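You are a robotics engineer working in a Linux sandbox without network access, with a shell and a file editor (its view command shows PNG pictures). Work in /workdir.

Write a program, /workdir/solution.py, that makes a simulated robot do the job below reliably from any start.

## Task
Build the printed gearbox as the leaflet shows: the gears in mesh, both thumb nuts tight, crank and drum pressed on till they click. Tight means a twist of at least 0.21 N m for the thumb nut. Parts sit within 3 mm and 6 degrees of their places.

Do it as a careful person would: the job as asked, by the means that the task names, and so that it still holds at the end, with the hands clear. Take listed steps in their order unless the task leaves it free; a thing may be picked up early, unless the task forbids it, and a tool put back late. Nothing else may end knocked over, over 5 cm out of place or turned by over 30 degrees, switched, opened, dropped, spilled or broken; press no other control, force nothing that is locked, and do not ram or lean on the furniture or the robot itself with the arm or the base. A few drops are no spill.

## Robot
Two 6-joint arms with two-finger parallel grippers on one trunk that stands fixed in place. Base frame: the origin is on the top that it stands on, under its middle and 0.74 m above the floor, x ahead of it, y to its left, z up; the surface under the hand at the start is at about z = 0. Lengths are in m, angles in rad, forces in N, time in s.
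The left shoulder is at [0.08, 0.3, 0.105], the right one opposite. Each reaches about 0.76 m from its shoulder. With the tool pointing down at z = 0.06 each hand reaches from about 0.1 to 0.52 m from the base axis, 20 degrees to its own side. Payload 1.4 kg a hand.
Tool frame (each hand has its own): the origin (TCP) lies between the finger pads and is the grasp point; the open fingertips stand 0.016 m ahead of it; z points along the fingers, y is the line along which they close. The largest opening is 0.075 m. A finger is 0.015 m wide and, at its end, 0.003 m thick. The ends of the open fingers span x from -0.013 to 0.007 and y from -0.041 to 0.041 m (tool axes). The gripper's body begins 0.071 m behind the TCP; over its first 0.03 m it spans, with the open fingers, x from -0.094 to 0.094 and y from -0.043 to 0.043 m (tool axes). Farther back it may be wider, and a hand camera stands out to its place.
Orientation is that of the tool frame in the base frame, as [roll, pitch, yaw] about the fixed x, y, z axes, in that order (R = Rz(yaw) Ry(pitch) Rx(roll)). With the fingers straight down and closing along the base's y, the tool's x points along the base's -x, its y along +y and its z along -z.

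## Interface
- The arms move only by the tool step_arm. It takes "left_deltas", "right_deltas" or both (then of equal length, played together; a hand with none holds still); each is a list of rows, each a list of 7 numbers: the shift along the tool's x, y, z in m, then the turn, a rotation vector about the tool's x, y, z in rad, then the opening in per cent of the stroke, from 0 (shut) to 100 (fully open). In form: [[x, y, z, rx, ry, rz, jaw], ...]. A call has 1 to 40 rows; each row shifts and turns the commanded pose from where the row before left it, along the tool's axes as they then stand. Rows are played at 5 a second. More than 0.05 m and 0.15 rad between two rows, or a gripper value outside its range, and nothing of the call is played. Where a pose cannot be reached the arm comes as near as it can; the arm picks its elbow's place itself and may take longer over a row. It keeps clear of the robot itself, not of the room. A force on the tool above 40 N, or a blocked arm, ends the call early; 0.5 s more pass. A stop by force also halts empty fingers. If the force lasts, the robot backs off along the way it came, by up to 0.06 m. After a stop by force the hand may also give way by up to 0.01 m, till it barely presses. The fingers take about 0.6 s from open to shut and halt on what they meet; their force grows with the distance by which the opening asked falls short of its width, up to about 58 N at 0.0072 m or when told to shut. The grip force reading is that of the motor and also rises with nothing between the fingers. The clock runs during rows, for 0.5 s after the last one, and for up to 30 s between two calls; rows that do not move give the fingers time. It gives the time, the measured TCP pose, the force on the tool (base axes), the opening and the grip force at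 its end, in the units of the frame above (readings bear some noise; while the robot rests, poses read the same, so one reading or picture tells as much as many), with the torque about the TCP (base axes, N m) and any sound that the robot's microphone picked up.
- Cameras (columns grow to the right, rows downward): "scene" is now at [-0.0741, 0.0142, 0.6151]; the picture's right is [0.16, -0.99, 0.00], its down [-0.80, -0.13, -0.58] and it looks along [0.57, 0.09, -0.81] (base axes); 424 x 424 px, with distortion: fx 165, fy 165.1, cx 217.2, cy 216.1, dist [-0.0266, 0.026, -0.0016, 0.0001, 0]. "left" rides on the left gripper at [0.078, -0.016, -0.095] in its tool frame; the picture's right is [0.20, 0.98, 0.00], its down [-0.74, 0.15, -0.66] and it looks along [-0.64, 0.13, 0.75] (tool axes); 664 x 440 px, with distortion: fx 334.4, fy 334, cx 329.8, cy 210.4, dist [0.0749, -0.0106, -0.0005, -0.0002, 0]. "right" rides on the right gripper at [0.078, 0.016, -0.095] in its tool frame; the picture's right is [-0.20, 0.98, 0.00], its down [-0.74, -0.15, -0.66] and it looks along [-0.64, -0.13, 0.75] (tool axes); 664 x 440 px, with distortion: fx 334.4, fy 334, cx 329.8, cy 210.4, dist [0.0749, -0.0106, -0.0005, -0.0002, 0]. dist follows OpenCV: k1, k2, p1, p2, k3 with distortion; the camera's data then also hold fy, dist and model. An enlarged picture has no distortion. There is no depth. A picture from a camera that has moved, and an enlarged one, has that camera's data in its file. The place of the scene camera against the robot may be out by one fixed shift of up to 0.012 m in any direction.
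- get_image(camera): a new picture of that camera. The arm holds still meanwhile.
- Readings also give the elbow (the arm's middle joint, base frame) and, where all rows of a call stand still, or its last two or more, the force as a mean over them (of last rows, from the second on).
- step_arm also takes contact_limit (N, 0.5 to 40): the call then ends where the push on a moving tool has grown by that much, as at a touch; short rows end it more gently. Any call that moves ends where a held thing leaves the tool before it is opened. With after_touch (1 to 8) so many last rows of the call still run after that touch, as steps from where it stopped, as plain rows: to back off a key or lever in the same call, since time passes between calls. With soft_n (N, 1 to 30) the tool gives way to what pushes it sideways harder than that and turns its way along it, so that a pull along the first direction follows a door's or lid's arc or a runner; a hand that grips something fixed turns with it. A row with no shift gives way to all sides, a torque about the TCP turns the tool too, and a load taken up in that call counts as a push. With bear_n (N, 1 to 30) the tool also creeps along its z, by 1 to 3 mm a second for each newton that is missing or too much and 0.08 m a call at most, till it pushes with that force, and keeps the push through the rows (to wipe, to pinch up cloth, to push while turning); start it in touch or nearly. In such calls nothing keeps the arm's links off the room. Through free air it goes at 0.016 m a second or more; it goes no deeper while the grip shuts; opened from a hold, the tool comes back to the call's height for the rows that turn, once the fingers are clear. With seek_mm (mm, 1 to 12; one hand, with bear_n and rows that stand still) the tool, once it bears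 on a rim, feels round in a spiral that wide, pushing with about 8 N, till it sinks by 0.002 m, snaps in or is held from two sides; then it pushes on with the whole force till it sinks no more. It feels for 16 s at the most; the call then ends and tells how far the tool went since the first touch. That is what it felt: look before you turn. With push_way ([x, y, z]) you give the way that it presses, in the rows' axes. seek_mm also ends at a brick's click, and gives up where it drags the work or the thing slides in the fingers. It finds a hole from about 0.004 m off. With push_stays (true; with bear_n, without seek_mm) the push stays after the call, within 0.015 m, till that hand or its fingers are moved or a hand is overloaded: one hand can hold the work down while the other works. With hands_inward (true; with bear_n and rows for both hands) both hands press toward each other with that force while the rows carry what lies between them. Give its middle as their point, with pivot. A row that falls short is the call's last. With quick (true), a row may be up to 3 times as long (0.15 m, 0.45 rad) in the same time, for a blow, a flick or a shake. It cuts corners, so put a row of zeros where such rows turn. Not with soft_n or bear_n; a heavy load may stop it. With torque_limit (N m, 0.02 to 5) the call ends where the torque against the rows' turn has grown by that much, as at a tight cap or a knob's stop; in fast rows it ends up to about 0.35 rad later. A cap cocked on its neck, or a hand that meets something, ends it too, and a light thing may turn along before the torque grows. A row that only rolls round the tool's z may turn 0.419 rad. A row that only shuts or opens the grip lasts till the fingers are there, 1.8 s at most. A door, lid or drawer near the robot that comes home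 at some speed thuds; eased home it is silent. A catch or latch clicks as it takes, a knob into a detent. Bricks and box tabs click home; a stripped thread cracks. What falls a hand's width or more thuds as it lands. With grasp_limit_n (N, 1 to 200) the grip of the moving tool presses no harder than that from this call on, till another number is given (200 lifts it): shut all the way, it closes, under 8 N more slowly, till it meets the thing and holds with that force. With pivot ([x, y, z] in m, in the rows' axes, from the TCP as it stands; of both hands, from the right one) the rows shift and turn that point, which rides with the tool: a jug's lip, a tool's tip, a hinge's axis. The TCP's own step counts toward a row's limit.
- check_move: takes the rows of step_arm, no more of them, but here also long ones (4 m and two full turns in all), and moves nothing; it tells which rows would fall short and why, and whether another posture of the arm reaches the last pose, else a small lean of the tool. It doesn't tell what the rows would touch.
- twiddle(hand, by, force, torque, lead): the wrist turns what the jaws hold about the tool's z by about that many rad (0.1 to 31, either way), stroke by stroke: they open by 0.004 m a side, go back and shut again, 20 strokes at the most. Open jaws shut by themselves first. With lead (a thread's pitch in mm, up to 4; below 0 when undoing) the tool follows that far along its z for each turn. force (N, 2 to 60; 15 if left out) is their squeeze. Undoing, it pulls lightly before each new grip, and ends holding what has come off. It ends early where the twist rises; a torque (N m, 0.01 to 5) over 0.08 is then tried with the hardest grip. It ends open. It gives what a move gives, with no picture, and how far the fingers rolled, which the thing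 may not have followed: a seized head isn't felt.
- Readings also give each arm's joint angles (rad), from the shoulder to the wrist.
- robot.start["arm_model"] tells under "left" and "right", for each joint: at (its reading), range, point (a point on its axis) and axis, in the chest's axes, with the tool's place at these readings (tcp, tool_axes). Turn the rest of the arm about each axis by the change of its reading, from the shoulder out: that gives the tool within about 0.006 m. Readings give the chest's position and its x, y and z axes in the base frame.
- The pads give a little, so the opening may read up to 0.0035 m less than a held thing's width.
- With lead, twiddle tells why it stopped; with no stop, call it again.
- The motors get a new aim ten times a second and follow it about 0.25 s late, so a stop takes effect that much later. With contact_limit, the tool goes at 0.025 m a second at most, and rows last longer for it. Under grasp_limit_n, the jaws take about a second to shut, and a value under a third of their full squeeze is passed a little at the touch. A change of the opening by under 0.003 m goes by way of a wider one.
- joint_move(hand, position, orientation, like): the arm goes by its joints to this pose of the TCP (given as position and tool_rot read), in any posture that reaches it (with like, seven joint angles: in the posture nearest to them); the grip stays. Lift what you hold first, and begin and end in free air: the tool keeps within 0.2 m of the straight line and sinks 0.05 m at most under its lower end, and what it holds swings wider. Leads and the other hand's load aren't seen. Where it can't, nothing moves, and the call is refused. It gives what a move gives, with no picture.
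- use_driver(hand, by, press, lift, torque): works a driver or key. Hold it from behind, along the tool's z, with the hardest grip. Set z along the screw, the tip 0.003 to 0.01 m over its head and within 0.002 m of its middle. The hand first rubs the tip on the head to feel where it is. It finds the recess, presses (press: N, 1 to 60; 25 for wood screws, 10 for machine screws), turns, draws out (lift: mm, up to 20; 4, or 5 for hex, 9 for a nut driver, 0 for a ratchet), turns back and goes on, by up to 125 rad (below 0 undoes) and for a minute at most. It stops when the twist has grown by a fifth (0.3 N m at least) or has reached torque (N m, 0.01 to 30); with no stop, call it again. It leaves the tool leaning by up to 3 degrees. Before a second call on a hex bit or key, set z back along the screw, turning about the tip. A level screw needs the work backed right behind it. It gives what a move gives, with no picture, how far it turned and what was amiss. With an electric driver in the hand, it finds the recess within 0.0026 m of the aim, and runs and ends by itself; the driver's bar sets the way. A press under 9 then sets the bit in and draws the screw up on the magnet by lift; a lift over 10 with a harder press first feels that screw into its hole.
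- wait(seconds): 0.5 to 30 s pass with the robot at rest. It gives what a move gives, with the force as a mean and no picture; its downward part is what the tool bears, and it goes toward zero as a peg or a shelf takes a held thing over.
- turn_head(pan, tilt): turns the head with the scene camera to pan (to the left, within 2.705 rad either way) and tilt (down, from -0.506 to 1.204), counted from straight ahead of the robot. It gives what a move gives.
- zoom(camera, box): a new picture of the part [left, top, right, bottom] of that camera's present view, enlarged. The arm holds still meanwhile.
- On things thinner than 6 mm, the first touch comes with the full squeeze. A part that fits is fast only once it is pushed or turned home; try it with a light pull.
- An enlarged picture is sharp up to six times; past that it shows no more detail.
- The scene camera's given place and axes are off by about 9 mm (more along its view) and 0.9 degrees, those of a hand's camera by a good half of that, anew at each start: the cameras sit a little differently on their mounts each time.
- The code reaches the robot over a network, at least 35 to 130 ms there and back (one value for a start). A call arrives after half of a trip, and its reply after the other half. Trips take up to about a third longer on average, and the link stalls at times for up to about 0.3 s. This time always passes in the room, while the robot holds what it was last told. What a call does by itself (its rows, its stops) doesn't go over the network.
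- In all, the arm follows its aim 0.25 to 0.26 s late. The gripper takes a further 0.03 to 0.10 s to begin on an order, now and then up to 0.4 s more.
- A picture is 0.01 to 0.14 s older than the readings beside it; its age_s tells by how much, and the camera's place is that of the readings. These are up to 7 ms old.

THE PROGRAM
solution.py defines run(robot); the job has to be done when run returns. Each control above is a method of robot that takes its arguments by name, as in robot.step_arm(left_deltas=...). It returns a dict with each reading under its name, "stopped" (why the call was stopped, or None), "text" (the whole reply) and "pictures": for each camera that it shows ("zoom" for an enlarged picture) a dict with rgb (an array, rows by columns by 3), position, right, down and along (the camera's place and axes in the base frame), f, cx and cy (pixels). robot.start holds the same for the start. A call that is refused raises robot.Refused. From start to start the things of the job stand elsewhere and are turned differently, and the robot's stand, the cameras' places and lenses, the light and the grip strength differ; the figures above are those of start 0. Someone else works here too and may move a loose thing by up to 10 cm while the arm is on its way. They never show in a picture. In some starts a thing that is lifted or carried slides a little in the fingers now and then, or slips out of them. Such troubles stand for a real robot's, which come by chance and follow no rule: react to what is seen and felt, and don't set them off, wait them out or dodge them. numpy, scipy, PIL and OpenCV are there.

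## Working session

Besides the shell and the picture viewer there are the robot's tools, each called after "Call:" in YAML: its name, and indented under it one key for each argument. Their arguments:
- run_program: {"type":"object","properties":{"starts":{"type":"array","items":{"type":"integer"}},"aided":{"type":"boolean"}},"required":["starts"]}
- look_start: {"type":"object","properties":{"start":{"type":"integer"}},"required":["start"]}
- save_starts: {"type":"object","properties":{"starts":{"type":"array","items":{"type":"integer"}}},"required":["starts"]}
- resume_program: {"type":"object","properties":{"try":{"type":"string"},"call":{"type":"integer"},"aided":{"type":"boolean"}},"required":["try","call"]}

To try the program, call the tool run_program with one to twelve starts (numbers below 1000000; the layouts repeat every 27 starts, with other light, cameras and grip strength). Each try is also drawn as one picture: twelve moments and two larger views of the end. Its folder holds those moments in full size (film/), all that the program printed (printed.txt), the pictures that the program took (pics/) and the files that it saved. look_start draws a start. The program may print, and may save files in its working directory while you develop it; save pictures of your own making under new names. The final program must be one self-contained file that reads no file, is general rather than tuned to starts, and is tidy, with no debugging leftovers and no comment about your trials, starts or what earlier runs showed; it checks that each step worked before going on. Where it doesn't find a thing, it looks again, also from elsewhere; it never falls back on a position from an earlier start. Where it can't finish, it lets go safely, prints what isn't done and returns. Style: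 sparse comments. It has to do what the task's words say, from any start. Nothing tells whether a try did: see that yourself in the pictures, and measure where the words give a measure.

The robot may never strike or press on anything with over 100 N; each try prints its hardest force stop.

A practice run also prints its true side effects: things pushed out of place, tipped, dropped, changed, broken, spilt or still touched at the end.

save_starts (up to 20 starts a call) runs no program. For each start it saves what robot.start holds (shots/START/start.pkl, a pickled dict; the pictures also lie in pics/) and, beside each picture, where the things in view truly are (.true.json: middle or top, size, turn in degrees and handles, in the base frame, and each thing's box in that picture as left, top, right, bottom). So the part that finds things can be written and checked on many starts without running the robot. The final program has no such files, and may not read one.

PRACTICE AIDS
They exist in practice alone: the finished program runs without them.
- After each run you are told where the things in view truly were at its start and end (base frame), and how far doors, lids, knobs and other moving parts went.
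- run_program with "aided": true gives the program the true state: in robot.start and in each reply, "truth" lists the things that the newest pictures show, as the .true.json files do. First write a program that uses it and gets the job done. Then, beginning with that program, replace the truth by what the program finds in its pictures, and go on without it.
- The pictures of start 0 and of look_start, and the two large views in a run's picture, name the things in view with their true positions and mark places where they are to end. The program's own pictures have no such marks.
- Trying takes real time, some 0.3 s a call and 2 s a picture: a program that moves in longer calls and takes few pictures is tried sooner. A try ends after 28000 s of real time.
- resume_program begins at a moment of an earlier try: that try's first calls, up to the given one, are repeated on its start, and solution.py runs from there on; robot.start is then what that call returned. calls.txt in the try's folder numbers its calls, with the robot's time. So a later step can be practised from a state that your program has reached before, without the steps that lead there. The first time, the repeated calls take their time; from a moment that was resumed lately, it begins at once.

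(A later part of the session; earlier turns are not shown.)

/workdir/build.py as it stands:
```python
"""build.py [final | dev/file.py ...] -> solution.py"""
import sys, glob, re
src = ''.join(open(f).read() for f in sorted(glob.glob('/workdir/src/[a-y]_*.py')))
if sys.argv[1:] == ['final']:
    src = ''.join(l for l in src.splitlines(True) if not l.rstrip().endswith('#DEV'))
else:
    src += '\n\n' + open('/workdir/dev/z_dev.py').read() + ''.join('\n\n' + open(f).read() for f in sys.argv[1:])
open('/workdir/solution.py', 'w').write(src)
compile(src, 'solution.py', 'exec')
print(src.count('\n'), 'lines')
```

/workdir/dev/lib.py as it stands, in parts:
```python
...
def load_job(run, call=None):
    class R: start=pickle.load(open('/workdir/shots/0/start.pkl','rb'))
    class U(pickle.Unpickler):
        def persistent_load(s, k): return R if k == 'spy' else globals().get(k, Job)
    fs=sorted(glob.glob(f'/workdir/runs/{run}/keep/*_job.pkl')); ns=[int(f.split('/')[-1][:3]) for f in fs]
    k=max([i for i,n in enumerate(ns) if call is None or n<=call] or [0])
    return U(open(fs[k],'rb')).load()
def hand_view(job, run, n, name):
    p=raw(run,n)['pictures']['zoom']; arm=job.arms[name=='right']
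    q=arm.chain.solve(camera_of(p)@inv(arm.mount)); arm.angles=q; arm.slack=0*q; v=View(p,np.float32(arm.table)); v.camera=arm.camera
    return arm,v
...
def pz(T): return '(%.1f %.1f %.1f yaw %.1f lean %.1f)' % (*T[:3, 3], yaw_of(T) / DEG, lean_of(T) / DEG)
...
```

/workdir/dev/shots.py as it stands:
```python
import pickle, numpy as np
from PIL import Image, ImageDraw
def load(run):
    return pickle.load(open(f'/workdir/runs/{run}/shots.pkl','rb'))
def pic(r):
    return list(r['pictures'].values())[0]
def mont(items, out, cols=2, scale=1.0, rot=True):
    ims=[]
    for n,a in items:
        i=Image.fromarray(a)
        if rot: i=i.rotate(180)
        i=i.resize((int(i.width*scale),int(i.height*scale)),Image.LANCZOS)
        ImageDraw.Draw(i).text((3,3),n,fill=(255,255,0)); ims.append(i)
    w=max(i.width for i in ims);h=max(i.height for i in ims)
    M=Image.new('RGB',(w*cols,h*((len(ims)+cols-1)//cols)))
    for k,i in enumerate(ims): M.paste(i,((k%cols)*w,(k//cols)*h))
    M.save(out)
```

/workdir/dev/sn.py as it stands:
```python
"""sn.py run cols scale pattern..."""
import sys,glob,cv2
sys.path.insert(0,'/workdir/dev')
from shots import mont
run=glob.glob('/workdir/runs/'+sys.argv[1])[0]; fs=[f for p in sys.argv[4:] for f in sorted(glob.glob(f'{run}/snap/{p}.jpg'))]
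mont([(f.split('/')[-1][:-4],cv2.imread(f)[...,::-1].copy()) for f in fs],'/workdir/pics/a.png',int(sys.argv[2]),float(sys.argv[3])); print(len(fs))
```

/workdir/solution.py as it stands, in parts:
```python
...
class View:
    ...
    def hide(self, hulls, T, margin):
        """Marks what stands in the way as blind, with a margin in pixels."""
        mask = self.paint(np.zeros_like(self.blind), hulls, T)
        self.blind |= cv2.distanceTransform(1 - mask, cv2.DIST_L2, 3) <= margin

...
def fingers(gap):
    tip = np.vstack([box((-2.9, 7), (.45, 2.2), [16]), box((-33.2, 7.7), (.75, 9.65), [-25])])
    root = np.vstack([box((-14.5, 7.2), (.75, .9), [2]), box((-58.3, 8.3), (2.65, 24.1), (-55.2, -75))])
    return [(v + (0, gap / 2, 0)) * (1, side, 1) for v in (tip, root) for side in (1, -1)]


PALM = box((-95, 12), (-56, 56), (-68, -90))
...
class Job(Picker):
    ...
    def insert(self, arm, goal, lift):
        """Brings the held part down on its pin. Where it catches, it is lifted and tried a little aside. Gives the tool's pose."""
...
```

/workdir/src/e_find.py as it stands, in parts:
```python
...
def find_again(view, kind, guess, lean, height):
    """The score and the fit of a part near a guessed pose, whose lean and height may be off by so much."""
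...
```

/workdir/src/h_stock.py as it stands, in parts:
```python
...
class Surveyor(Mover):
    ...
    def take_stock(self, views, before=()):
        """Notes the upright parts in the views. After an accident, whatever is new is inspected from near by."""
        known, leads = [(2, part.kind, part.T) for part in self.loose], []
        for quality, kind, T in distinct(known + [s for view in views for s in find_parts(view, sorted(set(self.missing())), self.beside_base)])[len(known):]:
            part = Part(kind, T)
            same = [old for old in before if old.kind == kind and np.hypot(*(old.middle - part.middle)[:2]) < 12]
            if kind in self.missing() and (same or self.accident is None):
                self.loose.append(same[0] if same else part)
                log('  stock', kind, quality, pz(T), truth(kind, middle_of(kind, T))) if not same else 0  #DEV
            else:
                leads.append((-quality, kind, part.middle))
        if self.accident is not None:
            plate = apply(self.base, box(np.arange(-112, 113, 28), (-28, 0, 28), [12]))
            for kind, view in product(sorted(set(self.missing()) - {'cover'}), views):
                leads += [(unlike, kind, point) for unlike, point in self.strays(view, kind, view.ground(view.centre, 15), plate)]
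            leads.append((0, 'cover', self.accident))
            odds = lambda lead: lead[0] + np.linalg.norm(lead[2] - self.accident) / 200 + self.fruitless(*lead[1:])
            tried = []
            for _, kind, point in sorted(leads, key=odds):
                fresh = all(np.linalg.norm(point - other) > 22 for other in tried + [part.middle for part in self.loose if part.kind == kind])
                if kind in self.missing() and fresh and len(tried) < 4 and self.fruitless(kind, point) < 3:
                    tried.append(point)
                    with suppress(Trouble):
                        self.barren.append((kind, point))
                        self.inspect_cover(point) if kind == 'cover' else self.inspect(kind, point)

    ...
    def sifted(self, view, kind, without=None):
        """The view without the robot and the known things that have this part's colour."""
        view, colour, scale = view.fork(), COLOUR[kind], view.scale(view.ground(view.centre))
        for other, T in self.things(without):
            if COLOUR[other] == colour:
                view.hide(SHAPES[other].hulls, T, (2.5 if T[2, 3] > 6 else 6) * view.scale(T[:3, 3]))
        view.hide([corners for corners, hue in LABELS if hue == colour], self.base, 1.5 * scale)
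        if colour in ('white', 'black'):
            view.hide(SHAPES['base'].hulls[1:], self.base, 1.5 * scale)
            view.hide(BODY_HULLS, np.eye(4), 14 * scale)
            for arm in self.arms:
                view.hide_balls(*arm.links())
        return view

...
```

```bash
cd /workdir && cat > dev/t41.py <<'EOF'
import sys; sys.path.insert(0,'/workdir/dev')
from lib import *
job=load_job('037_start63',510); part=[p for p in job.loose if p.kind=='pillar'][0]
arm,v=hand_view(job,'037_start63',512,'right'); v.hide(fingers(34)+[PALM],arm.T,6)
for a in ((1.2,2.5),(3.5,11)):
    s,f=find_again(v,'pillar',part.T,*a); print(s,f.share,pz(f.T))
print(v.centre, v.size)
EOF
python3 dev/t41.py; python3 build.py && grep -c . solution.py; cat dev/z_dev.py | head -120
```

```text
0.7938492776137911 0.4005774 (523.3 -73.5 -2.1 yaw -2.4 lean 1.6)
0.7938492776137911 0.7553244 (526.4 -47.0 -10.3 yaw -2.6 lean 1.7)
[345.5 442.6] [664 441]
2228 lines
1894
import time, pickle, os, sys, traceback
np.set_printoptions(precision=1, suppress=True, linewidth=220)
LOG = open('log.txt', 'w')
DEV = dict(t=0., calls=0, pics=0, truth=[], start=time.time())
def log(*a):
    print('[%d %.0fs]' % (DEV['calls'], DEV['t']), *['%.2f' % x if isinstance(x, (float, np.floating)) else x for x in a], file=LOG, flush=True)
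def keep(name, obj):
    os.makedirs('keep', exist_ok=True)
    pickle.dump(obj, open('keep/%03d_%s.pkl' % (DEV['calls'], name), 'wb'))
def pz(T):
    return '(%.1f %.1f %.1f yaw %.1f lean %.1f)' % (*T[:3, 3], yaw_of(T) / DEG, lean_of(T) / DEG)
def show(view, fits, scale=1, crop=None, gamma=.7):
    im = cv2.resize((255*(view.rgb/255.)**gamma).astype(np.uint8), None, fx=scale, fy=scale, interpolation=cv2.INTER_CUBIC)
    b = cv2.resize(view.blind, im.shape[1::-1]) > 0; im[b] = im[b] * .7 + np.array([50, 0, 0])
    for f in fits:
        if not hasattr(f, 'X'): continue
        P = view.project(apply(f.M, f.X)) if hasattr(f, 'M') else view.pixel(apply(f.T, f.X))
        for p, m, w, c in zip(P, f.miss, f.weight, f.colour):
            col = (255, 0, 0) if abs(m) > 1.2 or w < .2 else (0, 255, 255) if c >= 0 else (255, 255, 0)
            x, y = np.round((p + .5) * scale - .5).astype(int); im[max(y,0):max(y + 2, 0), max(x,0):max(x + 2, 0)] = col
    return im
def snap(name, view, *fits):
    os.makedirs('snap', exist_ok=True)
    cv2.imwrite('snap/%03d_%s.jpg' % (DEV['calls'], name.replace(' ', '_')), show(view, [f for f in fits if f is not None])[..., ::-1], [1, 90])
class Spy:
    def __init__(s, robot):
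        s.robot, s.start, s.Refused = robot, robot.start, robot.Refused
        DEV['truth'] = robot.start.get('truth', [])
    def __getattr__(s, name):
        def call(**kw):
            r = getattr(s.robot, name)(**kw)
            DEV['calls'] += 1; DEV['t'] = r.get('t', DEV['t']); DEV['reply'] = r
            if r.get('truth'): DEV['truth'] = r['truth']
            if r.get('pictures'):
                os.makedirs('raw', exist_ok=True)
                p = dict(list(r['pictures'].values())[0]); p['rgb'] = cv2.imencode('.png', p['rgb'])[1]
                pickle.dump({**r, 'pictures': p}, open('raw/%03d.pkl' % DEV['calls'], 'wb'))
            extra = [l for l in r['text'].split('\n') if l and not l.startswith(('stopped in', 't:', 'left_', 'right_', 'chest', 'head', 'left joints allow', 'right joints allow', 'stops so far'))]
            if name not in ('zoom', 'check_move') and (extra or r.get('stopped')):
                log('   <', name, {k: v for k, v in kw.items() if 'deltas' not in k}, r.get('stopped'), ' / '.join(extra)[:600])
            return r
        return call
def truth(kind, near=None):
    name = {'base': 'gearbox base', 'cover': 'gearbox cover'}.get(kind, kind)
    c = [t for t in DEV['truth'] if t['name'] == name]
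    if not c: return 'no truth'
    t = min(c, key=lambda t: 0 if near is None else np.linalg.norm(np.array(t['centre']) * 1e3 - near))
    d = np.array(t['centre']) * 1e3
    return 'truth %s%s yaw %s tilt %s' % (d, '' if near is None else ' err %s' % (near - d), t.get('yaw'), t.get('tilt'))

class JobPickler(pickle.Pickler):
    def persistent_id(s, o):
        if isinstance(o, Spy): return 'spy'
        if isinstance(o, type) and globals().get(o.__name__) is o and o.__module__ == __name__: return o.__name__
def keep_job(job, name='job'):
    os.makedirs('keep', exist_ok=True)
    for c in [job.head, *job.arms]:
        c.lens = {k: (np.broadcast_to(np.uint8(0), v.shape) if k == 'rgb' else v) for k, v in c.lens.items()}
    JobPickler(open('keep/%03d_%s.pkl' % (DEV['calls'], name), 'wb')).dump(job)
def load_job(spy, run, call, name='job'):
    import glob
    class U(pickle.Unpickler):
        def persistent_load(s, k): return spy if k == 'spy' else globals()[k]
    DEV['calls'] = call
    return U(open(glob.glob('/workdir/runs/%s/keep/%03d_%s.pkl' % (run, call, name))[0], 'rb')).load()
```

```bash
cd /workdir && sed -i 's/view.scale(view.ground(view.centre))/view.scale(view.ground(view.size \/ 2))/; s/view.ground(view.centre, 15)/view.ground(view.size \/ 2, 15)/' src/h_stock.py && grep -n "view.size / 2" src/*.py && python3 build.py
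```

```text
src/h_stock.py:105:                leads += [(unlike, kind, point) for unlike, point in self.strays(view, kind, view.ground(view.size / 2, 15), plate)]
src/h_stock.py:122:        view, colour, scale = view.fork(), COLOUR[kind], view.scale(view.ground(view.size / 2))
2228 lines
```

Call:
run_program:
  starts: [81,90,93,97,82,94,83,84,86,95]
  aided: true

```text
start 81: the program ran to its end; ended at 1229 s after 704 calls; force stops 0; side effects: none; picture: runs/038_start81/film.png
truly, at the start (base frame, m): gearbox base middle [0.308, 0.067, 0.033], turned -85.0 degrees; pillar middle [0.174, -0.022, 0.017], turned 95.0 degrees; pillar middle [0.492, -0.255, 0.017], turned 125.0 degrees; pillar middle [0.276, -0.111, 0.017], turned -2.0 degrees; pillar middle [0.343, -0.207, 0.017], turned 146.0 degrees; long spacer middle [0.387, -0.148, 0.011], turned 50.0 degrees; double gear middle [0.205, 0.237, 0.011], turned -8.0 degrees; double gear middle [0.098, 0.067, 0.011], turned 64.0 degrees; output gear middle [0.227, 0.329, 0.017], turned -158.0 degrees; gearbox cover middle [0.43, 0.08, 0.004], turned 81.0 degrees; thumb nut middle [0.568, -0.228, 0.007], turned 61.0 degrees; thumb nut middle [0.523, -0.107, 0.007], turned -130.0 degrees; crank middle [0.281, 0.263, 0.015], turned 4.0 degrees; winding drum middle [0.414, 0.249, 0.009], turned 68.0 degrees; burnt hot end middle [0.435, -0.365, 0.007], turned -90.0 degrees; new hot end middle [0.305, -0.33, 0.007], turned -90.0 degrees
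truly, at the end (base frame, m): gearbox base middle [0.308, 0.067, 0.033], turned -85.0 degrees; pillar middle [0.282, 0.171, 0.029], turned 103.0 degrees; pillar middle [0.3, -0.039, 0.029], turned -155.0 degrees; double gear middle [0.31, 0.048, 0.034], turned -103.0 degrees; double gear middle [0.306, 0.086, 0.023], turned 23.0 degrees; input pinion middle [0.303, 0.124, 0.04], turned -85.0 degrees; output gear middle [0.313, 0.01, 0.051], turned -58.0 degrees; gearbox cover middle [0.308, 0.066, 0.05], turned 95.0 degrees; thumb nut middle [0.282, 0.17, 0.061], turned 82.0 degrees; thumb nut middle [0.334, -0.036, 0.061], turned -145.0 degrees; crank middle [0.304, 0.112, 0.073], turned -85.0 degrees; winding drum middle [0.313, 0.01, 0.067], turned 155.0 degrees; new hot end middle [0.305, -0.33, 0.007], turned -90.0 degrees; print head stand middle [0.315, -0.475, 0.026], turned -90.0 degrees; burnt hot end middle [0.435, -0.365, 0.007], turned -90.0 degrees
The gearbox is built.

start 90: the program ran to its end; ended at 1187 s after 679 calls; force stops 0; side effects: none; picture: runs/038_start90/film.png
truly, at the start (base frame, m): gearbox base middle [0.289, 0.114, 0.033], turned -97.0 degrees; pillar middle [0.095, 0.075, 0.017], turned -168.0 degrees; pillar middle [0.528, -0.03, 0.017], turned -163.0 degrees; pillar middle [0.243, -0.097, 0.017], turned 173.0 degrees; pillar middle [0.391, 0.209, 0.017], turned -166.0 degrees; short spacer middle [0.171, 0.002, 0.006], turned -108.0 degrees; short spacer middle [0.076, -0.169, 0.006], turned 42.0 degrees; long spacer middle [0.098, 0.024, 0.011], turned 55.0 degrees; double gear middle [0.158, 0.314, 0.011], turned -28.0 degrees; double gear middle [0.173, 0.175, 0.011], turned 55.0 degrees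; input pinion middle [0.153, 0.085, 0.028], turned -49.0 degrees; output gear middle [0.275, 0.402, 0.017], turned 53.0 degrees; gearbox cover middle [0.401, -0.067, 0.004], turned -91.0 degrees; thumb nut middle [0.149, -0.101, 0.007], turned -17.0 degrees; thumb nut middle [0.353, -0.266, 0.007], turned 169.0 degrees; crank middle [0.25, 0.327, 0.015], turned -28.0 degrees
truly, at the end (base frame, m): gearbox base middle [0.29, 0.114, 0.033], turned -96.0 degrees; pillar middle [0.283, 0.221, 0.029], turned -113.0 degrees; pillar middle [0.263, 0.011, 0.029], turned -160.0 degrees; pillar middle [0.317, 0.217, 0.029], turned -161.0 degrees; double gear middle [0.288, 0.095, 0.034], turned 174.0 degrees; double gear middle [0.292, 0.133, 0.023], turned 85.0 degrees; input pinion middle [0.296, 0.171, 0.04], turned -60.0 degrees; output gear middle [0.284, 0.058, 0.051], turned 76.0 degrees; gearbox cover middle [0.291, 0.115, 0.05], turned -96.0 degrees; thumb nut middle [0.284, 0.22, 0.061], turned -3.0 degrees; thumb nut middle [0.297, 0.008, 0.061], turned -157.0 degrees; crank middle [0.294, 0.159, 0.073], turned -96.0 degrees; winding drum middle [0.284, 0.058, 0.067], turned 78.0 degrees; new hot end middle [0.255, -0.28, 0.007], turned -90.0 degrees; burnt hot end middle [0.385, -0.315, 0.007], turned -90.0 degrees; print head stand middle [0.265, -0.425, 0.026], turned -90.0 degrees
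The gearbox is built.

start 93: the program ran to its end; ended at 1112 s after 651 calls; force stops 0; side effects: none; picture: runs/038_start93/film.png
truly, at the start (base frame, m): gearbox base middle [0.227, 0.069, 0.033], turned 166.0 degrees; pillar middle [0.227, -0.204, 0.017], turned -35.0 degrees; pillar middle [0.189, -0.186, 0.017], turned 172.0 degrees; pillar middle [0.387, -0.217, 0.017], turned 0.0 degrees; pillar middle [0.261, -0.079, 0.017], turned -87.0 degrees; short spacer middle [0.491, 0.084, 0.006], turned 179.0 degrees; long spacer middle [0.179, -0.115, 0.011], turned 155.0 degrees; double gear middle [0.307, 0.223, 0.011], turned -75.0 degrees; double gear middle [0.383, 0.335, 0.011], turned -89.0 degrees; input pinion middle [0.26, 0.385, 0.028], turned -89.0 degrees; output gear middle [0.392, 0.214, 0.017], turned 106.0 degrees; gearbox cover middle [0.42, 0.027, 0.004], turned -85.0 degrees; thumb nut middle [0.289, -0.154, 0.007], turned 150.0 degrees; thumb nut middle [0.307, -0.055, 0.007], turned 140.0 degrees; crank middle [0.168, 0.217, 0.015], turned 127.0 degrees; winding drum middle [0.486, 0.272, 0.009], turned -25.0 degrees
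truly, at the end (base frame, m): gearbox base middle [0.227, 0.069, 0.033], turned 166.0 degrees; pillar middle [0.129, 0.11, 0.029], turned 50.0 degrees; pillar middle [0.121, 0.077, 0.029], turned 175.0 degrees; pillar middle [0.325, 0.027, 0.029], turned 78.0 degrees; short spacer middle [0.209, 0.074, 0.018], turned -147.0 degrees; double gear middle [0.245, 0.064, 0.023], turned -91.0 degrees; double gear middle [0.209, 0.073, 0.034], turned -81.0 degrees; input pinion middle [0.282, 0.055, 0.04], turned 179.0 degrees; output gear middle [0.172, 0.083, 0.051], turned 71.0 degrees; gearbox cover middle [0.228, 0.069, 0.05], turned -14.0 degrees; thumb nut middle [0.121, 0.078, 0.061], turned 152.0 degrees; thumb nut middle [0.333, 0.06, 0.061], turned 47.0 degrees; crank middle [0.27, 0.058, 0.073], turned 167.0 degrees; winding drum middle [0.172, 0.083, 0.067], turned -8.0 degrees; new hot end middle [0.305, -0.33, 0.007], turned -90.0 degrees; burnt hot end middle [0.435, -0.365, 0.007], turned -90.0 degrees
The gearbox is built.

start 97: the program ran to its end; ended at 1332 s after 879 calls; force stops 0; side effects: none; picture: runs/038_start97/film.png
truly, at the start (base frame, m): gearbox base middle [0.338, 0.229, 0.033], turned -91.0 degrees; pillar middle [0.19, 0.199, 0.017], turned -113.0 degrees; pillar middle [0.43, 0.016, 0.017], turned -116.0 degrees; pillar middle [0.302, 0.061, 0.017], turned -129.0 degrees; pillar middle [0.258, 0.109, 0.017], turned 92.0 degrees; short spacer middle [0.072, 0.034, 0.006], turned -128.0 degrees; long spacer middle [0.178, 0.243, 0.011], turned -27.0 degrees; double gear middle [0.394, 0.542, 0.011], turned -35.0 degrees; input pinion middle [0.496, 0.208, 0.028], turned 111.0 degrees; output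 gear middle [0.332, 0.419, 0.017], turned -12.0 degrees; gearbox cover middle [0.43, 0.235, 0.004], turned -90.0 degrees; thumb nut middle [0.344, -0.01, 0.007], turned -24.0 degrees; thumb nut middle [0.496, 0.113, 0.007], turned 51.0 degrees; crank middle [0.153, 0.594, 0.015], turned -58.0 degrees; winding drum middle [0.483, 0.466, 0.009], turned -176.0 degrees; clamp nut middle [0.445, -0.32, 0.007], turned -90.0 degrees
truly, at the end (base frame, m): gearbox base middle [0.338, 0.229, 0.033], turned -91.0 degrees; pillar middle [0.323, 0.333, 0.029], turned -129.0 degrees; pillar middle [0.319, 0.124, 0.029], turned -83.0 degrees; double gear middle [0.337, 0.21, 0.034], turned -76.0 degrees; double gear middle [0.338, 0.247, 0.023], turned -84.0 degrees; input pinion middle [0.339, 0.286, 0.04], turned 77.0 degrees; output gear middle [0.337, 0.172, 0.051], turned 9.0 degrees; gearbox cover middle [0.337, 0.229, 0.05], turned -91.0 degrees; thumb nut middle [0.323, 0.334, 0.061], turned -159.0 degrees; thumb nut middle [0.353, 0.123, 0.061], turned 92.0 degrees; crank middle [0.339, 0.273, 0.073], turned -91.0 degrees; winding drum middle [0.337, 0.172, 0.067], turned -133.0 degrees; print head stand middle [0.315, -0.275, 0.026], turned -90.0 degrees; clamp nut middle [0.445, -0.32, 0.007], turned -90.0 degrees; new hot end middle [0.305, -0.13, 0.007], turned -90.0 degrees; cooling fan middle [0.445, -0.25, 0.005], turned -90.0 degrees
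The gearbox is built.

start 82: the program ran to its end; ended at 1121 s after 661 calls; force stops 0; side effects: none; picture: runs/038_start82/film.png
truly, at the start (base frame, m): gearbox base middle [0.332, 0.017, 0.033], turned -90.0 degrees; pillar middle [0.616, -0.148, 0.017], turned -19.0 degrees; pillar middle [0.242, -0.146, 0.017], turned -123.0 degrees; pillar middle [0.218, 0.081, 0.017], turned -164.0 degrees; pillar middle [0.415, -0.246, 0.017], turned -179.0 degrees; long spacer middle [0.257, -0.203, 0.011], turned 49.0 degrees; double gear middle [0.32, 0.286, 0.011], turned 116.0 degrees; double gear middle [0.444, 0.29, 0.011], turned -171.0 degrees; input pinion middle [0.338, 0.36, 0.028], turned 152.0 degrees; output gear middle [0.183, 0.315, 0.017], turned 73.0 degrees; gearbox cover middle [0.422, 0.062, 0.004], turned -90.0 degrees; thumb nut middle [0.535, -0.141, 0.007], turned -10.0 degrees; thumb nut middle [0.089, -0.14, 0.007], turned 108.0 degrees; crank middle [0.288, 0.205, 0.015], turned 140.0 degrees; burnt hot end middle [0.435, -0.365, 0.007], turned -90.0 degrees; new hot end middle [0.305, -0.33, 0.007], turned -90.0 degrees
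truly, at the end (base frame, m): gearbox base middle [0.332, 0.017, 0.033], turned -90.0 degrees; pillar middle [0.315, 0.122, 0.029], turned -171.0 degrees; pillar middle [0.315, -0.089, 0.029], turned -105.0 degrees; double gear middle [0.332, 0.036, 0.023], turned 12.0 degrees; double gear middle [0.332, -0.002, 0.034], turned 109.0 degrees; input pinion middle [0.332, 0.074, 0.04], turned 138.0 degrees; output gear middle [0.332, -0.04, 0.051], turned 62.0 degrees; gearbox cover middle [0.332, 0.016, 0.05], turned -90.0 degrees; thumb nut middle [0.349, -0.088, 0.061], turned 31.0 degrees; thumb nut middle [0.315, 0.122, 0.061], turned 138.0 degrees; crank middle [0.332, 0.062, 0.073], turned -90.0 degrees; winding drum middle [0.332, -0.04, 0.067], turned -81.0 degrees; new hot end middle [0.305, -0.33, 0.007], turned -90.0 degrees; print head stand middle [0.315, -0.475, 0.026], turned -90.0 degrees; burnt hot end middle [0.435, -0.365, 0.007], turned -90.0 degrees
The gearbox is built.

start 94: the program ran to its end; ended at 1159 s after 683 calls; force stops 0; side effects: none; picture: runs/038_start94/film.png
truly, at the start (base frame, m): gearbox base middle [0.201, 0.166, 0.033], turned -90.0 degrees; pillar middle [0.343, 0.033, 0.017], turned -118.0 degrees; pillar middle [0.281, -0.039, 0.017], turned -115.0 degrees; pillar middle [0.108, 0.111, 0.017], turned 6.0 degrees; pillar middle [0.37, 0.125, 0.017], turned -7.0 degrees; short spacer middle [0.092, -0.024, 0.006], turned -173.0 degrees; short spacer middle [0.185, -0.071, 0.006], turned 167.0 degrees; long spacer middle [0.397, 0.088, 0.011], turned -67.0 degrees; input pinion middle [-0.021, 0.303, 0.028], turned 4.0 degrees; output gear middle [0.001, 0.16, 0.017], turned -135.0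 degrees; gearbox cover middle [0.309, 0.187, 0.004], turned -94.0 degrees; thumb nut middle [0.315, -0.092, 0.007], turned 57.0 degrees; thumb nut middle [0.455, 0.008, 0.007], turned -10.0 degrees; crank middle [0.385, 0.434, 0.015], turned 82.0 degrees; winding drum middle [0.343, 0.366, 0.009], turned 24.0 degrees; gearbox leaflet middle [0.529, 0.288, 0.133], turned -91.0 degrees
truly, at the end (base frame, m): gearbox base middle [0.202, 0.166, 0.033], turned -90.0 degrees; pillar middle [0.185, 0.061, 0.029], turned -125.0 degrees; pillar middle [0.184, 0.271, 0.029], turned 26.0 degrees; double gear middle [0.201, 0.185, 0.023], turned 162.0 degrees; double gear middle [0.202, 0.147, 0.034], turned 0.0 degrees; input pinion middle [0.201, 0.223, 0.04], turned 126.0 degrees; output gear middle [0.201, 0.109, 0.051], turned 28.0 degrees; gearbox cover middle [0.201, 0.166, 0.05], turned -90.0 degrees; thumb nut middle [0.184, 0.271, 0.061], turned 30.0 degrees; thumb nut middle [0.219, 0.061, 0.061], turned 65.0 degrees; crank middle [0.201, 0.211, 0.073], turned -90.0 degrees; winding drum middle [0.201, 0.109, 0.067], turned -48.0 degrees; burnt hot end middle [0.335, -0.265, 0.007], turned -90.0 degrees; print head stand middle [0.215, -0.375, 0.026], turned -90.0 degrees; gearbox leaflet middle [0.529, 0.288, 0.133], turned -91.0 degrees; cooling fan middle [0.345, -0.35, 0.005], turned -90.0 degrees
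The gearbox is built.

start 83: the program ran to its end; ended at 1121 s after 648 calls; force stops 0; side effects: none; picture: runs/038_start83/film.png
truly, at the start (base frame, m): gearbox base middle [0.333, 0.077, 0.033], turned -84.0 degrees; pillar middle [0.275, -0.078, 0.017], turned -20.0 degrees; pillar middle [0.399, -0.097, 0.017], turned -90.0 degrees; pillar middle [0.397, -0.182, 0.017], turned 123.0 degrees; pillar middle [0.467, -0.264, 0.017], turned -180.0 degrees; long spacer middle [0.34, -0.253, 0.011], turned -157.0 degrees; double gear middle [0.225, 0.373, 0.011], turned -79.0 degrees; double gear middle [0.443, 0.387, 0.011], turned 58.0 degrees; input pinion middle [0.492, 0.199, 0.028], turned -80.0 degrees; output gear middle [0.194, 0.102, 0.017], turned 0.0 degrees; gearbox cover middle [0.469, 0.0, 0.004], turned -87.0 degrees; thumb nut middle [0.237, -0.159, 0.007], turned 132.0 degrees; thumb nut middle [0.328, -0.151, 0.007], turned -124.0 degrees; crank middle [0.384, 0.257, 0.015], turned 121.0 degrees; winding drum middle [0.114, 0.176, 0.009], turned -75.0 degrees; burnt hot end middle [0.435, -0.365, 0.007], turned -90.0 degrees
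truly, at the end (base frame, m): gearbox base middle [0.333, 0.077, 0.033], turned -84.0 degrees; pillar middle [0.305, 0.18, 0.029], turned 22.0 degrees; pillar middle [0.327, -0.03, 0.029], turned -171.0 degrees; double gear middle [0.331, 0.096, 0.023], turned -126.0 degrees; double gear middle [0.335, 0.058, 0.034], turned 153.0 degrees; input pinion middle [0.327, 0.133, 0.04], turned 0.0 degrees; output gear middle [0.339, 0.02, 0.051], turned -4.0 degrees; gearbox cover middle [0.333, 0.076, 0.05], turned -84.0 degrees; thumb nut middle [0.305, 0.179, 0.061], turned 144.0 degrees; thumb nut middle [0.361, -0.026, 0.061], turned 114.0 degrees; crank middle [0.33, 0.121, 0.073], turned -77.0 degrees; winding drum middle [0.339, 0.02, 0.067], turned -24.0 degrees; new hot end middle [0.305, -0.33, 0.007], turned -90.0 degrees; print head stand middle [0.315, -0.475, 0.026], turned -90.0 degrees; burnt hot end middle [0.435, -0.365, 0.007], turned -90.0 degrees; cooling fan middle [0.445, -0.45, 0.005], turned -90.0 degrees
The gearbox is built.

start 84: the program ran to its end; ended at 1041 s after 587 calls; force stops 0; side effects: none; picture: runs/038_start84/film.png
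truly, at the start (base frame, m): gearbox base middle [0.308, 0.159, 0.033], turned -98.0 degrees; pillar middle [0.32, -0.175, 0.017], turned -85.0 degrees; pillar middle [0.149, 0.27, 0.017], turned 113.0 degrees; pillar middle [0.244, -0.015, 0.017], turned 67.0 degrees; pillar middle [0.504, 0.141, 0.017], turned -30.0 degrees; short spacer middle [0.517, -0.156, 0.006], turned 152.0 degrees; long spacer middle [0.497, 0.219, 0.011], turned -109.0 degrees; double gear middle [0.244, 0.359, 0.011], turned 67.0 degrees; input pinion middle [0.319, 0.376, 0.028], turned 147.0 degrees; output gear middle [0.396, 0.449, 0.017], turned -91.0 degrees; gearbox cover middle [0.43, 0.135, 0.004], turned -90.0 degrees; thumb nut middle [0.289, -0.019, 0.007], turned 41.0 degrees; thumb nut middle [0.184, 0.051, 0.007], turned 39.0 degrees; crank middle [0.495, 0.307, 0.015], turned 109.0 degrees; winding drum middle [0.433, 0.375, 0.009], turned 92.0 degrees; burnt hot end middle [0.435, -0.265, 0.007], turned -90.0 degrees
truly, at the end (base frame, m): gearbox base middle [0.308, 0.158, 0.033], turned -98.0 degrees; pillar middle [0.277, 0.057, 0.029], turned -42.0 degrees; pillar middle [0.306, 0.265, 0.029], turned 50.0 degrees; pillar middle [0.31, 0.052, 0.029], turned -21.0 degrees; double gear middle [0.305, 0.14, 0.034], turned -149.0 degrees; double gear middle [0.31, 0.177, 0.023], turned -68.0 degrees; input pinion middle [0.316, 0.215, 0.04], turned 93.0 degrees; output gear middle [0.3, 0.102, 0.051], turned -72.0 degrees; gearbox cover middle [0.308, 0.159, 0.05], turned -98.0 degrees; thumb nut middle [0.306, 0.265, 0.061], turned 54.0 degrees; thumb nut middle [0.31, 0.052, 0.061], turned 110.0 degrees; crank middle [0.314, 0.203, 0.073], turned -99.0 degrees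; winding drum middle [0.3, 0.102, 0.067], turned 52.0 degrees; print head stand middle [0.315, -0.375, 0.026], turned -90.0 degrees; new hot end middle [0.305, -0.23, 0.007], turned -90.0 degrees; burnt hot end middle [0.435, -0.265, 0.007], turned -90.0 degrees
The gearbox is built.

start 86: the program ran to its end; ended at 1512 s after 845 calls; force stops 0; side effects: none; picture: runs/038_start86/film.png
truly, at the start (base frame, m): gearbox base middle [0.286, 0.081, 0.033], turned -88.0 degrees; pillar middle [0.479, -0.109, 0.017], turned -140.0 degrees; pillar middle [0.251, -0.148, 0.017], turned 178.0 degrees; pillar middle [0.434, -0.12, 0.017], turned 170.0 degrees; pillar middle [0.12, -0.046, 0.017], turned 57.0 degrees; short spacer middle [0.291, -0.098, 0.006], turned 24.0 degrees; short spacer middle [0.399, -0.204, 0.006], turned -74.0 degrees; long spacer middle [0.368, -0.096, 0.011], turned -22.0 degrees; double gear middle [0.382, 0.448, 0.011], turned -175.0 degrees; double gear middle [0.122, 0.081, 0.011], turned 145.0 degrees; output gear middle [0.366, 0.346, 0.017], turned 25.0 degrees; gearbox cover middle [0.409, 0.12, 0.004], turned -77.0 degrees; thumb nut middle [0.502, -0.067, 0.007], turned 86.0 degrees; thumb nut middle [0.082, -0.113, 0.007], turned 166.0 degrees; winding drum middle [0.445, 0.327, 0.009], turned 35.0 degrees; burnt hot end middle [0.385, -0.315, 0.007], turned -90.0 degrees
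truly, at the end (base frame, m): gearbox base middle [0.288, 0.081, 0.033], turned -87.0 degrees; pillar middle [0.277, -0.025, 0.029], turned -114.0 degrees; pillar middle [0.264, 0.185, 0.029], turned 83.0 degrees; double gear middle [0.289, 0.062, 0.034], turned 36.0 degrees; double gear middle [0.286, 0.1, 0.023], turned 135.0 degrees; input pinion middle [0.285, 0.138, 0.04], turned 81.0 degrees; output gear middle [0.291, 0.024, 0.051], turned 49.0 degrees; gearbox cover middle [0.287, 0.08, 0.05], turned -87.0 degrees; thumb nut middle [0.311, -0.023, 0.061], turned 57.0 degrees; thumb nut middle [0.265, 0.185, 0.061], turned 112.0 degrees; crank middle [0.285, 0.126, 0.073], turned -87.0 degrees; winding drum middle [0.291, 0.024, 0.067], turned -51.0 degrees; new hot end middle [0.255, -0.28, 0.007], turned -90.0 degrees; burnt hot end middle [0.385, -0.315, 0.007], turned -90.0 degrees; print head stand middle [0.265, -0.425, 0.026], turned -90.0 degrees; cooling fan middle [0.395, -0.4, 0.005], turned -90.0 degrees
The gearbox is built.

start 95: the program ran to its end; ended at 1076 s after 622 calls; force stops 0; side effects: none; picture: runs/038_start95/film.png
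truly, at the start (base frame, m): gearbox base middle [0.312, -0.032, 0.033], turned 82.0 degrees; pillar middle [0.23, -0.247, 0.017], turned -95.0 degrees; pillar middle [0.48, -0.239, 0.017], turned -13.0 degrees; pillar middle [0.375, -0.286, 0.017], turned -163.0 degrees; pillar middle [0.509, 0.034, 0.017], turned -132.0 degrees; short spacer middle [0.167, 0.025, 0.006], turned 55.0 degrees; short spacer middle [0.506, -0.082, 0.006], turned 155.0 degrees; long spacer middle [0.219, 0.082, 0.011], turned -172.0 degrees; double gear middle [0.132, -0.129, 0.011], turned 161.0 degrees; double gear middle [0.428, 0.377, 0.011], turned -105.0 degrees; output gear middle [0.36, 0.174, 0.017], turned 102.0 degrees; gearbox cover middle [0.441, 0.078, 0.004], turned -90.0 degrees; thumb nut middle [0.209, -0.146, 0.007], turned -85.0 degrees; thumb nut middle [0.354, -0.222, 0.007], turned 17.0 degrees; crank middle [0.354, 0.347, 0.015], turned -36.0 degrees; winding drum middle [0.186, 0.141, 0.009], turned -171.0 degrees
truly, at the end (base frame, m): gearbox base middle [0.313, -0.032, 0.033], turned 82.0 degrees; pillar middle [0.281, -0.134, 0.029], turned 39.0 degrees; pillar middle [0.31, 0.074, 0.029], turned 154.0 degrees; double gear middle [0.31, -0.051, 0.023], turned 118.0 degrees; double gear middle [0.316, -0.013, 0.034], turned -170.0 degrees; input pinion middle [0.305, -0.089, 0.04], turned -133.0 degrees; output gear middle [0.321, 0.024, 0.051], turned 46.0 degrees; gearbox cover middle [0.313, -0.032, 0.05], turned -98.0 degrees; thumb nut middle [0.31, 0.074, 0.061], turned 8.0 degrees; thumb nut middle [0.315, -0.139, 0.061], turned 67.0 degrees; crank middle [0.307, -0.077, 0.073], turned 82.0 degrees; winding drum middle [0.321, 0.024, 0.067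], turned -125.0 degrees; new hot end middle [0.305, -0.33, 0.007], turned -90.0 degrees; burnt hot end middle [0.435, -0.365, 0.007], turned -90.0 degrees; print head stand middle [0.315, -0.475, 0.026], turned -90.0 degrees
The gearbox is built.
```

```bash
cd /workdir && cp -r src dev/src_038; for d in runs/038_start*; do echo "== $d: $(grep -c TROUBLE $d/log.txt) troubles, $(grep -c 'SET DOWN' $d/log.txt) setdowns, $(grep -c '  over' $d/log.txt) overs"; grep TROUBLE $d/log.txt | sed 's/^\[[0-9]* [0-9]*s\] TROUBLE //' | cut -c1-90 | sort | uniq -c; done; grep -A14 "STEP crank" runs/038_start83/log.txt | cut -c1-220 | tail -12; grep "seated" runs/038_start83/log.txt | tail -3 | cut -c1-220
```

```text
== runs/038_start81: 4 troubles, 1 setdowns, 31 overs
      4 NoWay('there is no free way') 
== runs/038_start82: 1 troubles, 1 setdowns, 27 overs
      1 NoWay('there is no free way') 
== runs/038_start83: 1 troubles, 1 setdowns, 26 overs
      1 NoWay('the double gear cannot be taken this way') 
== runs/038_start84: 0 troubles, 1 setdowns, 21 overs
== runs/038_start86: 2 troubles, 4 setdowns, 33 overs
      1 Dropped('the crank slipped out of the fingers') 
      1 Dropped('the double gear slipped out of the fingers') 
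== runs/038_start90: 1 troubles, 2 setdowns, 18 overs
      1 Dropped('the double gear slipped out of the fingers') 
== runs/038_start93: 0 troubles, 0 setdowns, 29 overs
== runs/038_start94: 0 troubles, 0 setdowns, 24 overs
== runs/038_start95: 0 troubles, 2 setdowns, 17 overs
== runs/038_start97: 4 troubles, 1 setdowns, 43 overs
      1 Dropped('the crank slipped out of the fingers') 
      1 Dropped('the thumb nut slipped out of the fingers') 
      1 Dropped('the winding drum slipped out of the fingers') 
      1 Trouble('the thumb nut does not go on') 
[602 1062s]   sight crank score 0.88 share 0.98 moved [-0.9  0.5  1.4] (373.2 263.4 1.2 yaw 123.4 lean 0.2) truth [384. 257.  15.] err [-17.5  16.5   1.1] yaw 121.0 tilt 0
[604 1066s]   grasp miss [ 0.3 -0.3 -0.1]
[605 1067s]   gap 19.40 of 22
[607 1069s]   travel left stops 3 lack 0.00
[609 1076s]   held crank share 0.44 n 66 support 0.10 moved [ 0.4  1.3  0.2  0.1 -0.1 -1.5] lean 1.76 truth [332. 123.  92.] err [-14.2  10.1  -0.7] yaw -77.0 tilt 1
[610 1076s]   base left sigma [0.5 0.5 0.5 1.9 2.  1.5] share 0.83 support 0.49 n 152 miss [ 0.3 -0.2 -0.2  0.7 -2.1 -0.1]
[612 1080s]   over [-0.   0.1 13.1] aim [0. 0. 0.] 0.00
[613 1080s]   true truth [329. 121.  86.] err [-13.9  10.7  -0.1] yaw -76.0 tilt 1 truth [333.  77.  33.] err [-10.9   9.7  -0.1] yaw -84.0 tilt 0
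[614 1081s]   lower 3.50 height 3.15 [-0.  -0.   3.1] F [-1.   1.2  0.2]
[615 1083s]    < step_arm {} None heard: snap
[615 1083s]   lower -2.50 height 0.51 [ 0.2  0.1 -0.3] F [ 0.9  0.7 11.1]
[618 1085s]   base left sigma [0.5 0.5 0.5 1.8 1.9 1.5] share 0.89 support 0.51 n 157 miss [ 0.3 -0.1 -0.3  0.3 -1.8  0.2]
[597 1053s]   seated thumb nut share 0.81 n 181 off [-0.3  0.1  0.9 -0.3  1.  -0.8] yawsd 0.27 truth [361. -26.  61.] err [-4.8 11.  -1. ] yaw 114.0 tilt 0
[619 1085s]   seated crank share 0.81 n 125 off [-0.5  0.3  7.1  1.2  0.6  1.6] yawsd 0.18 truth [330. 121.  73.] err [-14.7  10.5   0.1] yaw -77.0 tilt 0
[643 1115s]   seated winding drum share 0.96 n 202 off [ 0.5  0.5 -0.3  0.3 -0.8 -0. ] yawsd 1.29 truth [339.  20.  67.] err [-8.5 11.3 -0.9] yaw -24.0 tilt 0
```

```bash
cd /workdir && grep -h "held crank\|seated crank" runs/03[4-8]_start*/log.txt | cut -c1-130 | tail -50; python3 dev/sn.py 038_start83 2 .7 '609_held*' '619_seated*'
```

```text
[755 1293s]   held crank share 0.80 n 105 support 0.46 moved [ 0.2  0.9 -8.6 -0.8  0.7  0.3] lean 0.98 truth [308. -80.  91.] err 
[769 1307s]   seated crank share 0.77 n 114 off [-0.   0.3  0.1  1.2  0.1  0.8] yawsd 0.18 truth [308. -76.  73.] err [-6.   7.1  
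[601 1059s]   held crank share 0.81 n 112 support 0.67 moved [ 0.7  1.1 -6.   1.4 -0.6 -0.4] lean 2.07 truth [254.  61.  91.] err 
[612 1068s]   seated crank share 0.90 n 136 off [-0.3 -0.  -0.2  0.9 -0.1  2. ] yawsd 0.15 truth [253.  63.  73.] err [-2.9  8.3  
[82 148s]   held crank share 0.75 n 112 support 0.25 moved [ 0.7 -0.  -0.7 -0.2 -0.6  1.3] lean 0.62 truth [151. 100.  49.] err [ 
[97 167s]   held crank share 0.83 n 110 support 0.59 moved [ 0.1  0.5 -6.1  0.5 -0.7 -0.7] lean 0.85 truth [323.  85.  95.] err [ 
[101 172s]   held crank share 0.89 n 115 support 0.66 moved [-0.1 -0.1 -0.3 -0.   0.1 -0.1] lean 0.50 truth [153. 100.  47.] err [
[164 300s]   held crank share 0.84 n 107 support 0.17 moved [-1.2 -1.8 -0.7  0.8 -0.3 -1.9] lean 28.49 truth [193.  80.  45.] err 
[203 383s]   held crank share 0.89 n 123 support 0.66 moved [ -0.7   0.7 -10.7   1.6  -1.3  -0.2] lean 1.09 truth [303. 110.  96.]
[207 390s]   held crank share 0.88 n 112 support 0.64 moved [-0.2 -0.2  0.   0.2 -0.   0. ] lean 0.75 truth [189.  79.  49.] err [
[409 759s]   held crank share 0.63 n 103 support 0.24 moved [ 3.3 -0.7  3.1  0.6 -0.5 -1.6] lean 6.24 truth [288. 205.  15.] err [
[426 785s]   held crank share 0.82 n 94 support 0.56 moved [-0.1 -0.4 -3.6  2.1 -0.1  0.1] lean 0.13 truth [288. 205.  15.] err [ 
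[430 791s]   held crank share 0.85 n 89 support 0.57 moved [-0.4  0.1 -0.1 -0.1  0.1 -0.2] lean 0.84 truth [288. 205.  15.] err [7
[1829 3668s]   held crank share 0.88 n 83 support 0.41 moved [-0.2  1.8 -0.6 -0.6 -0.6  0.7] lean 28.06 truth [262. 322.  48.] err
[1867 3748s]   held crank share 0.89 n 130 support 0.68 moved [ 1.   0.2 -7.   1.7 -0.5 -0.1] lean 0.82 truth [293. 160.  93.] err
[1871 3754s]   held crank share 0.91 n 126 support 0.60 moved [ 0.1  0.1  0.2 -0.1 -0.  -0. ] lean 0.33 truth [367. 391.  49.] err
[911 1584s]   held crank share 0.79 n 126 support 0.55 moved [-0.1 -1.5 -0.7  0.3 -0.2  0.4] lean 1.41 truth [301. 205.  94.] err 
[922 1594s]   seated crank share 0.94 n 156 off [-0.2 -0.4 -0.2 -1.  -0.   1.1] yawsd 0.16 truth [303. 205.  73.] err [-0.7  2.   
[839 1474s]   held crank share 0.94 n 89 support 0.53 moved [-0.5 -0.1 -0.3  0.1  0.7  0.2] lean 0.64 truth [335. 281.  51.] err [
[857 1502s]   held crank share 0.77 n 93 support 0.56 moved [-0.4 -0.4  0.3 -0.6 -0.3  0.2] lean 0.68 truth [283. 125.  92.] err [
[868 1512s]   seated crank share 0.93 n 154 off [-0.1 -0.4 -0.  -0.7 -0.   0.9] yawsd 0.16 truth [285. 126.  73.] err [-0.6  1.6  
[753 1356s]   held crank share 0.84 n 126 support 0.56 moved [-0.2  1.  -1.2  2.  -1.   0.9] lean 1.32 truth [332. 101.  95.] err 
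[765 1366s]   seated crank share 0.92 n 134 off [ 0.5  0.6 -0.1  0.4 -0.6  1.6] yawsd 0.17 truth [334. 103.  73.] err [-1.9  8.6 -
[798 1427s]   held crank share 0.39 n 63 support 0.16 moved [ 0.4  1.5 -3.   0.6  0.5 -2.1] lean 1.54 truth [163. -36.  44.] err [
[815 1462s]   held crank share 0.40 n 64 support 0.23 moved [-0.4  0.1  5.5  1.7  0.4 -6.8] lean 0.34 truth [305. -75.  84.] err [
[818 1464s]   held crank share 0.45 n 72 support 0.30 moved [-1.5  1.1  2.2  0.8 -0.8  2.5] lean 1.83 truth [305. -76.  90.] err [
[832 1479s]   seated crank share 0.84 n 134 off [-0.5  0.2 -0.2  1.1  0.3  2.5] yawsd 0.16 truth [307. -77.  73.] err [-9.   6.3 -
[653 1169s]   held crank share 0.88 n 135 support 0.65 moved [ 0.2 -0.6  0.5  0.7 -0.1 -0.1] lean 0.81 truth [305. 108.  94.] err 
[673 1191s]   seated crank share 0.97 n 160 off [-0.4 -0.3  0.1 -0.6  0.3  1.9] yawsd 0.15 truth [304. 112.  73.] err [ 3.2  2.3 -
[583 1017s]   held crank share 0.81 n 117 support 0.57 moved [-0.1  0.5 -7.7  0.4 -0.   0.3] lean 0.89 truth [331.  63.  92.] err 
[631 1071s]   seated crank share 0.81 n 126 off [-0.2  0.3 -0.4  1.3  0.1  1.3] yawsd 0.16 truth [332.  62.  73.] err [-8.4  8.4  
[609 1076s]   held crank share 0.44 n 66 support 0.10 moved [ 0.4  1.3  0.2  0.1 -0.1 -1.5] lean 1.76 truth [332. 123.  92.] err [
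[619 1085s]   seated crank share 0.81 n 125 off [-0.5  0.3  7.1  1.2  0.6  1.6] yawsd 0.18 truth [330. 121.  73.] err [-14.7  10.5
[549 998s]   held crank share 0.86 n 139 support 0.62 moved [-0.3 -1.6  1.2 -0.5 -0.3  1.6] lean 1.67 truth [314. 204.  94.] err [
[559 1006s]   seated crank share 0.93 n 157 off [-0.  -0.3 -0.9 -0.2 -0.1  2.2] yawsd 0.15 truth [314. 203.  73.] err [ 0.5  2.4 -
[755 1390s]   held crank share 1.00 n 120 support 0.61 moved [-1.2  0.8 -0.1  0.1 -0.1 -0.4] lean 1.66 truth [334. 283.  50.] err 
[808 1463s]   held crank share 0.72 n 109 support 0.41 moved [ 0.5 -0.3 -1.  -1.  -0.3  0.2] lean 0.73 truth [282. 127.  94.] err 
[818 1472s]   seated crank share 0.82 n 125 off [-0.3 -0.6 -0.1 -0.9  0.6  0.5] yawsd 0.16 truth [285. 126.  73.] err [-1.3 -0.3  
[641 1142s]   held crank share 0.85 n 100 support 0.58 moved [-0.1 -0.8 -2.  -0.7 -0.2  0.2] lean 0.88 truth [292. 156.  93.] err 
[651 1150s]   seated crank share 0.93 n 153 off [ 0.2 -0.3 -0.5 -0.6 -0.3  0.9] yawsd 0.16 truth [294. 159.  73.] err [ 0.  -2.4  
[610 1062s]   held crank share 0.96 n 141 support 0.73 moved [ 0.1 -0.5  4.5  2.   1.6 -0.3] lean 0.69 truth [269.  54.  93.] err 
[624 1076s]   seated crank share 0.99 n 144 off [-0.1 -0.1  1.4 -0.6  0.4  0.3] yawsd 0.16 truth [270.  58.  73.] err [-12.4  -2. 
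[647 1115s]   held crank share 0.84 n 124 support 0.54 moved [ 0.1 -1.5  1.4 -0.2  0.1 -0.6] lean 1.76 truth [201. 210.  94.] err 
[657 1124s]   seated crank share 0.90 n 144 off [-0.3 -0.5 -0.2 -0.8  0.   0.8] yawsd 0.17 truth [201. 211.  73.] err [-2.   3.3 -
[559 988s]   held crank share 0.95 n 137 support 0.64 moved [-0.3  0.2 -1.6  0.3  0.1  0.4] lean 0.96 truth [163. -31.  46.] err [
[576 1021s]   held crank share 0.74 n 119 support 0.61 moved [-0.2 -0.1  7.3  2.5  1.1 -0.1] lean 0.19 truth [303. -78.  92.] err 
[586 1030s]   seated crank share 0.82 n 131 off [ 0.1  0.3  0.   1.  -0.2  1.8] yawsd 0.16 truth [307. -77.  73.] err [-11.    4.5
[754 1178s]   held crank share 0.99 n 136 support 0.71 moved [ 0.5  1.1 -0.6  0.2  1.1 -0.3] lean 1.59 truth [154.  39.  48.] err 
[807 1251s]   held crank share 0.95 n 143 support 0.81 moved [-0.1  0.7 -8.1  2.1 -1.5  0.1] lean 1.35 truth [335. 274.  91.] err 
[817 1260s]   seated crank share 0.95 n 144 off [-0.1  0.5  0.   1.2 -0.1  1.8] yawsd 0.14 truth [339. 273.  73.] err [ 8.4 -2.7 -
2
```

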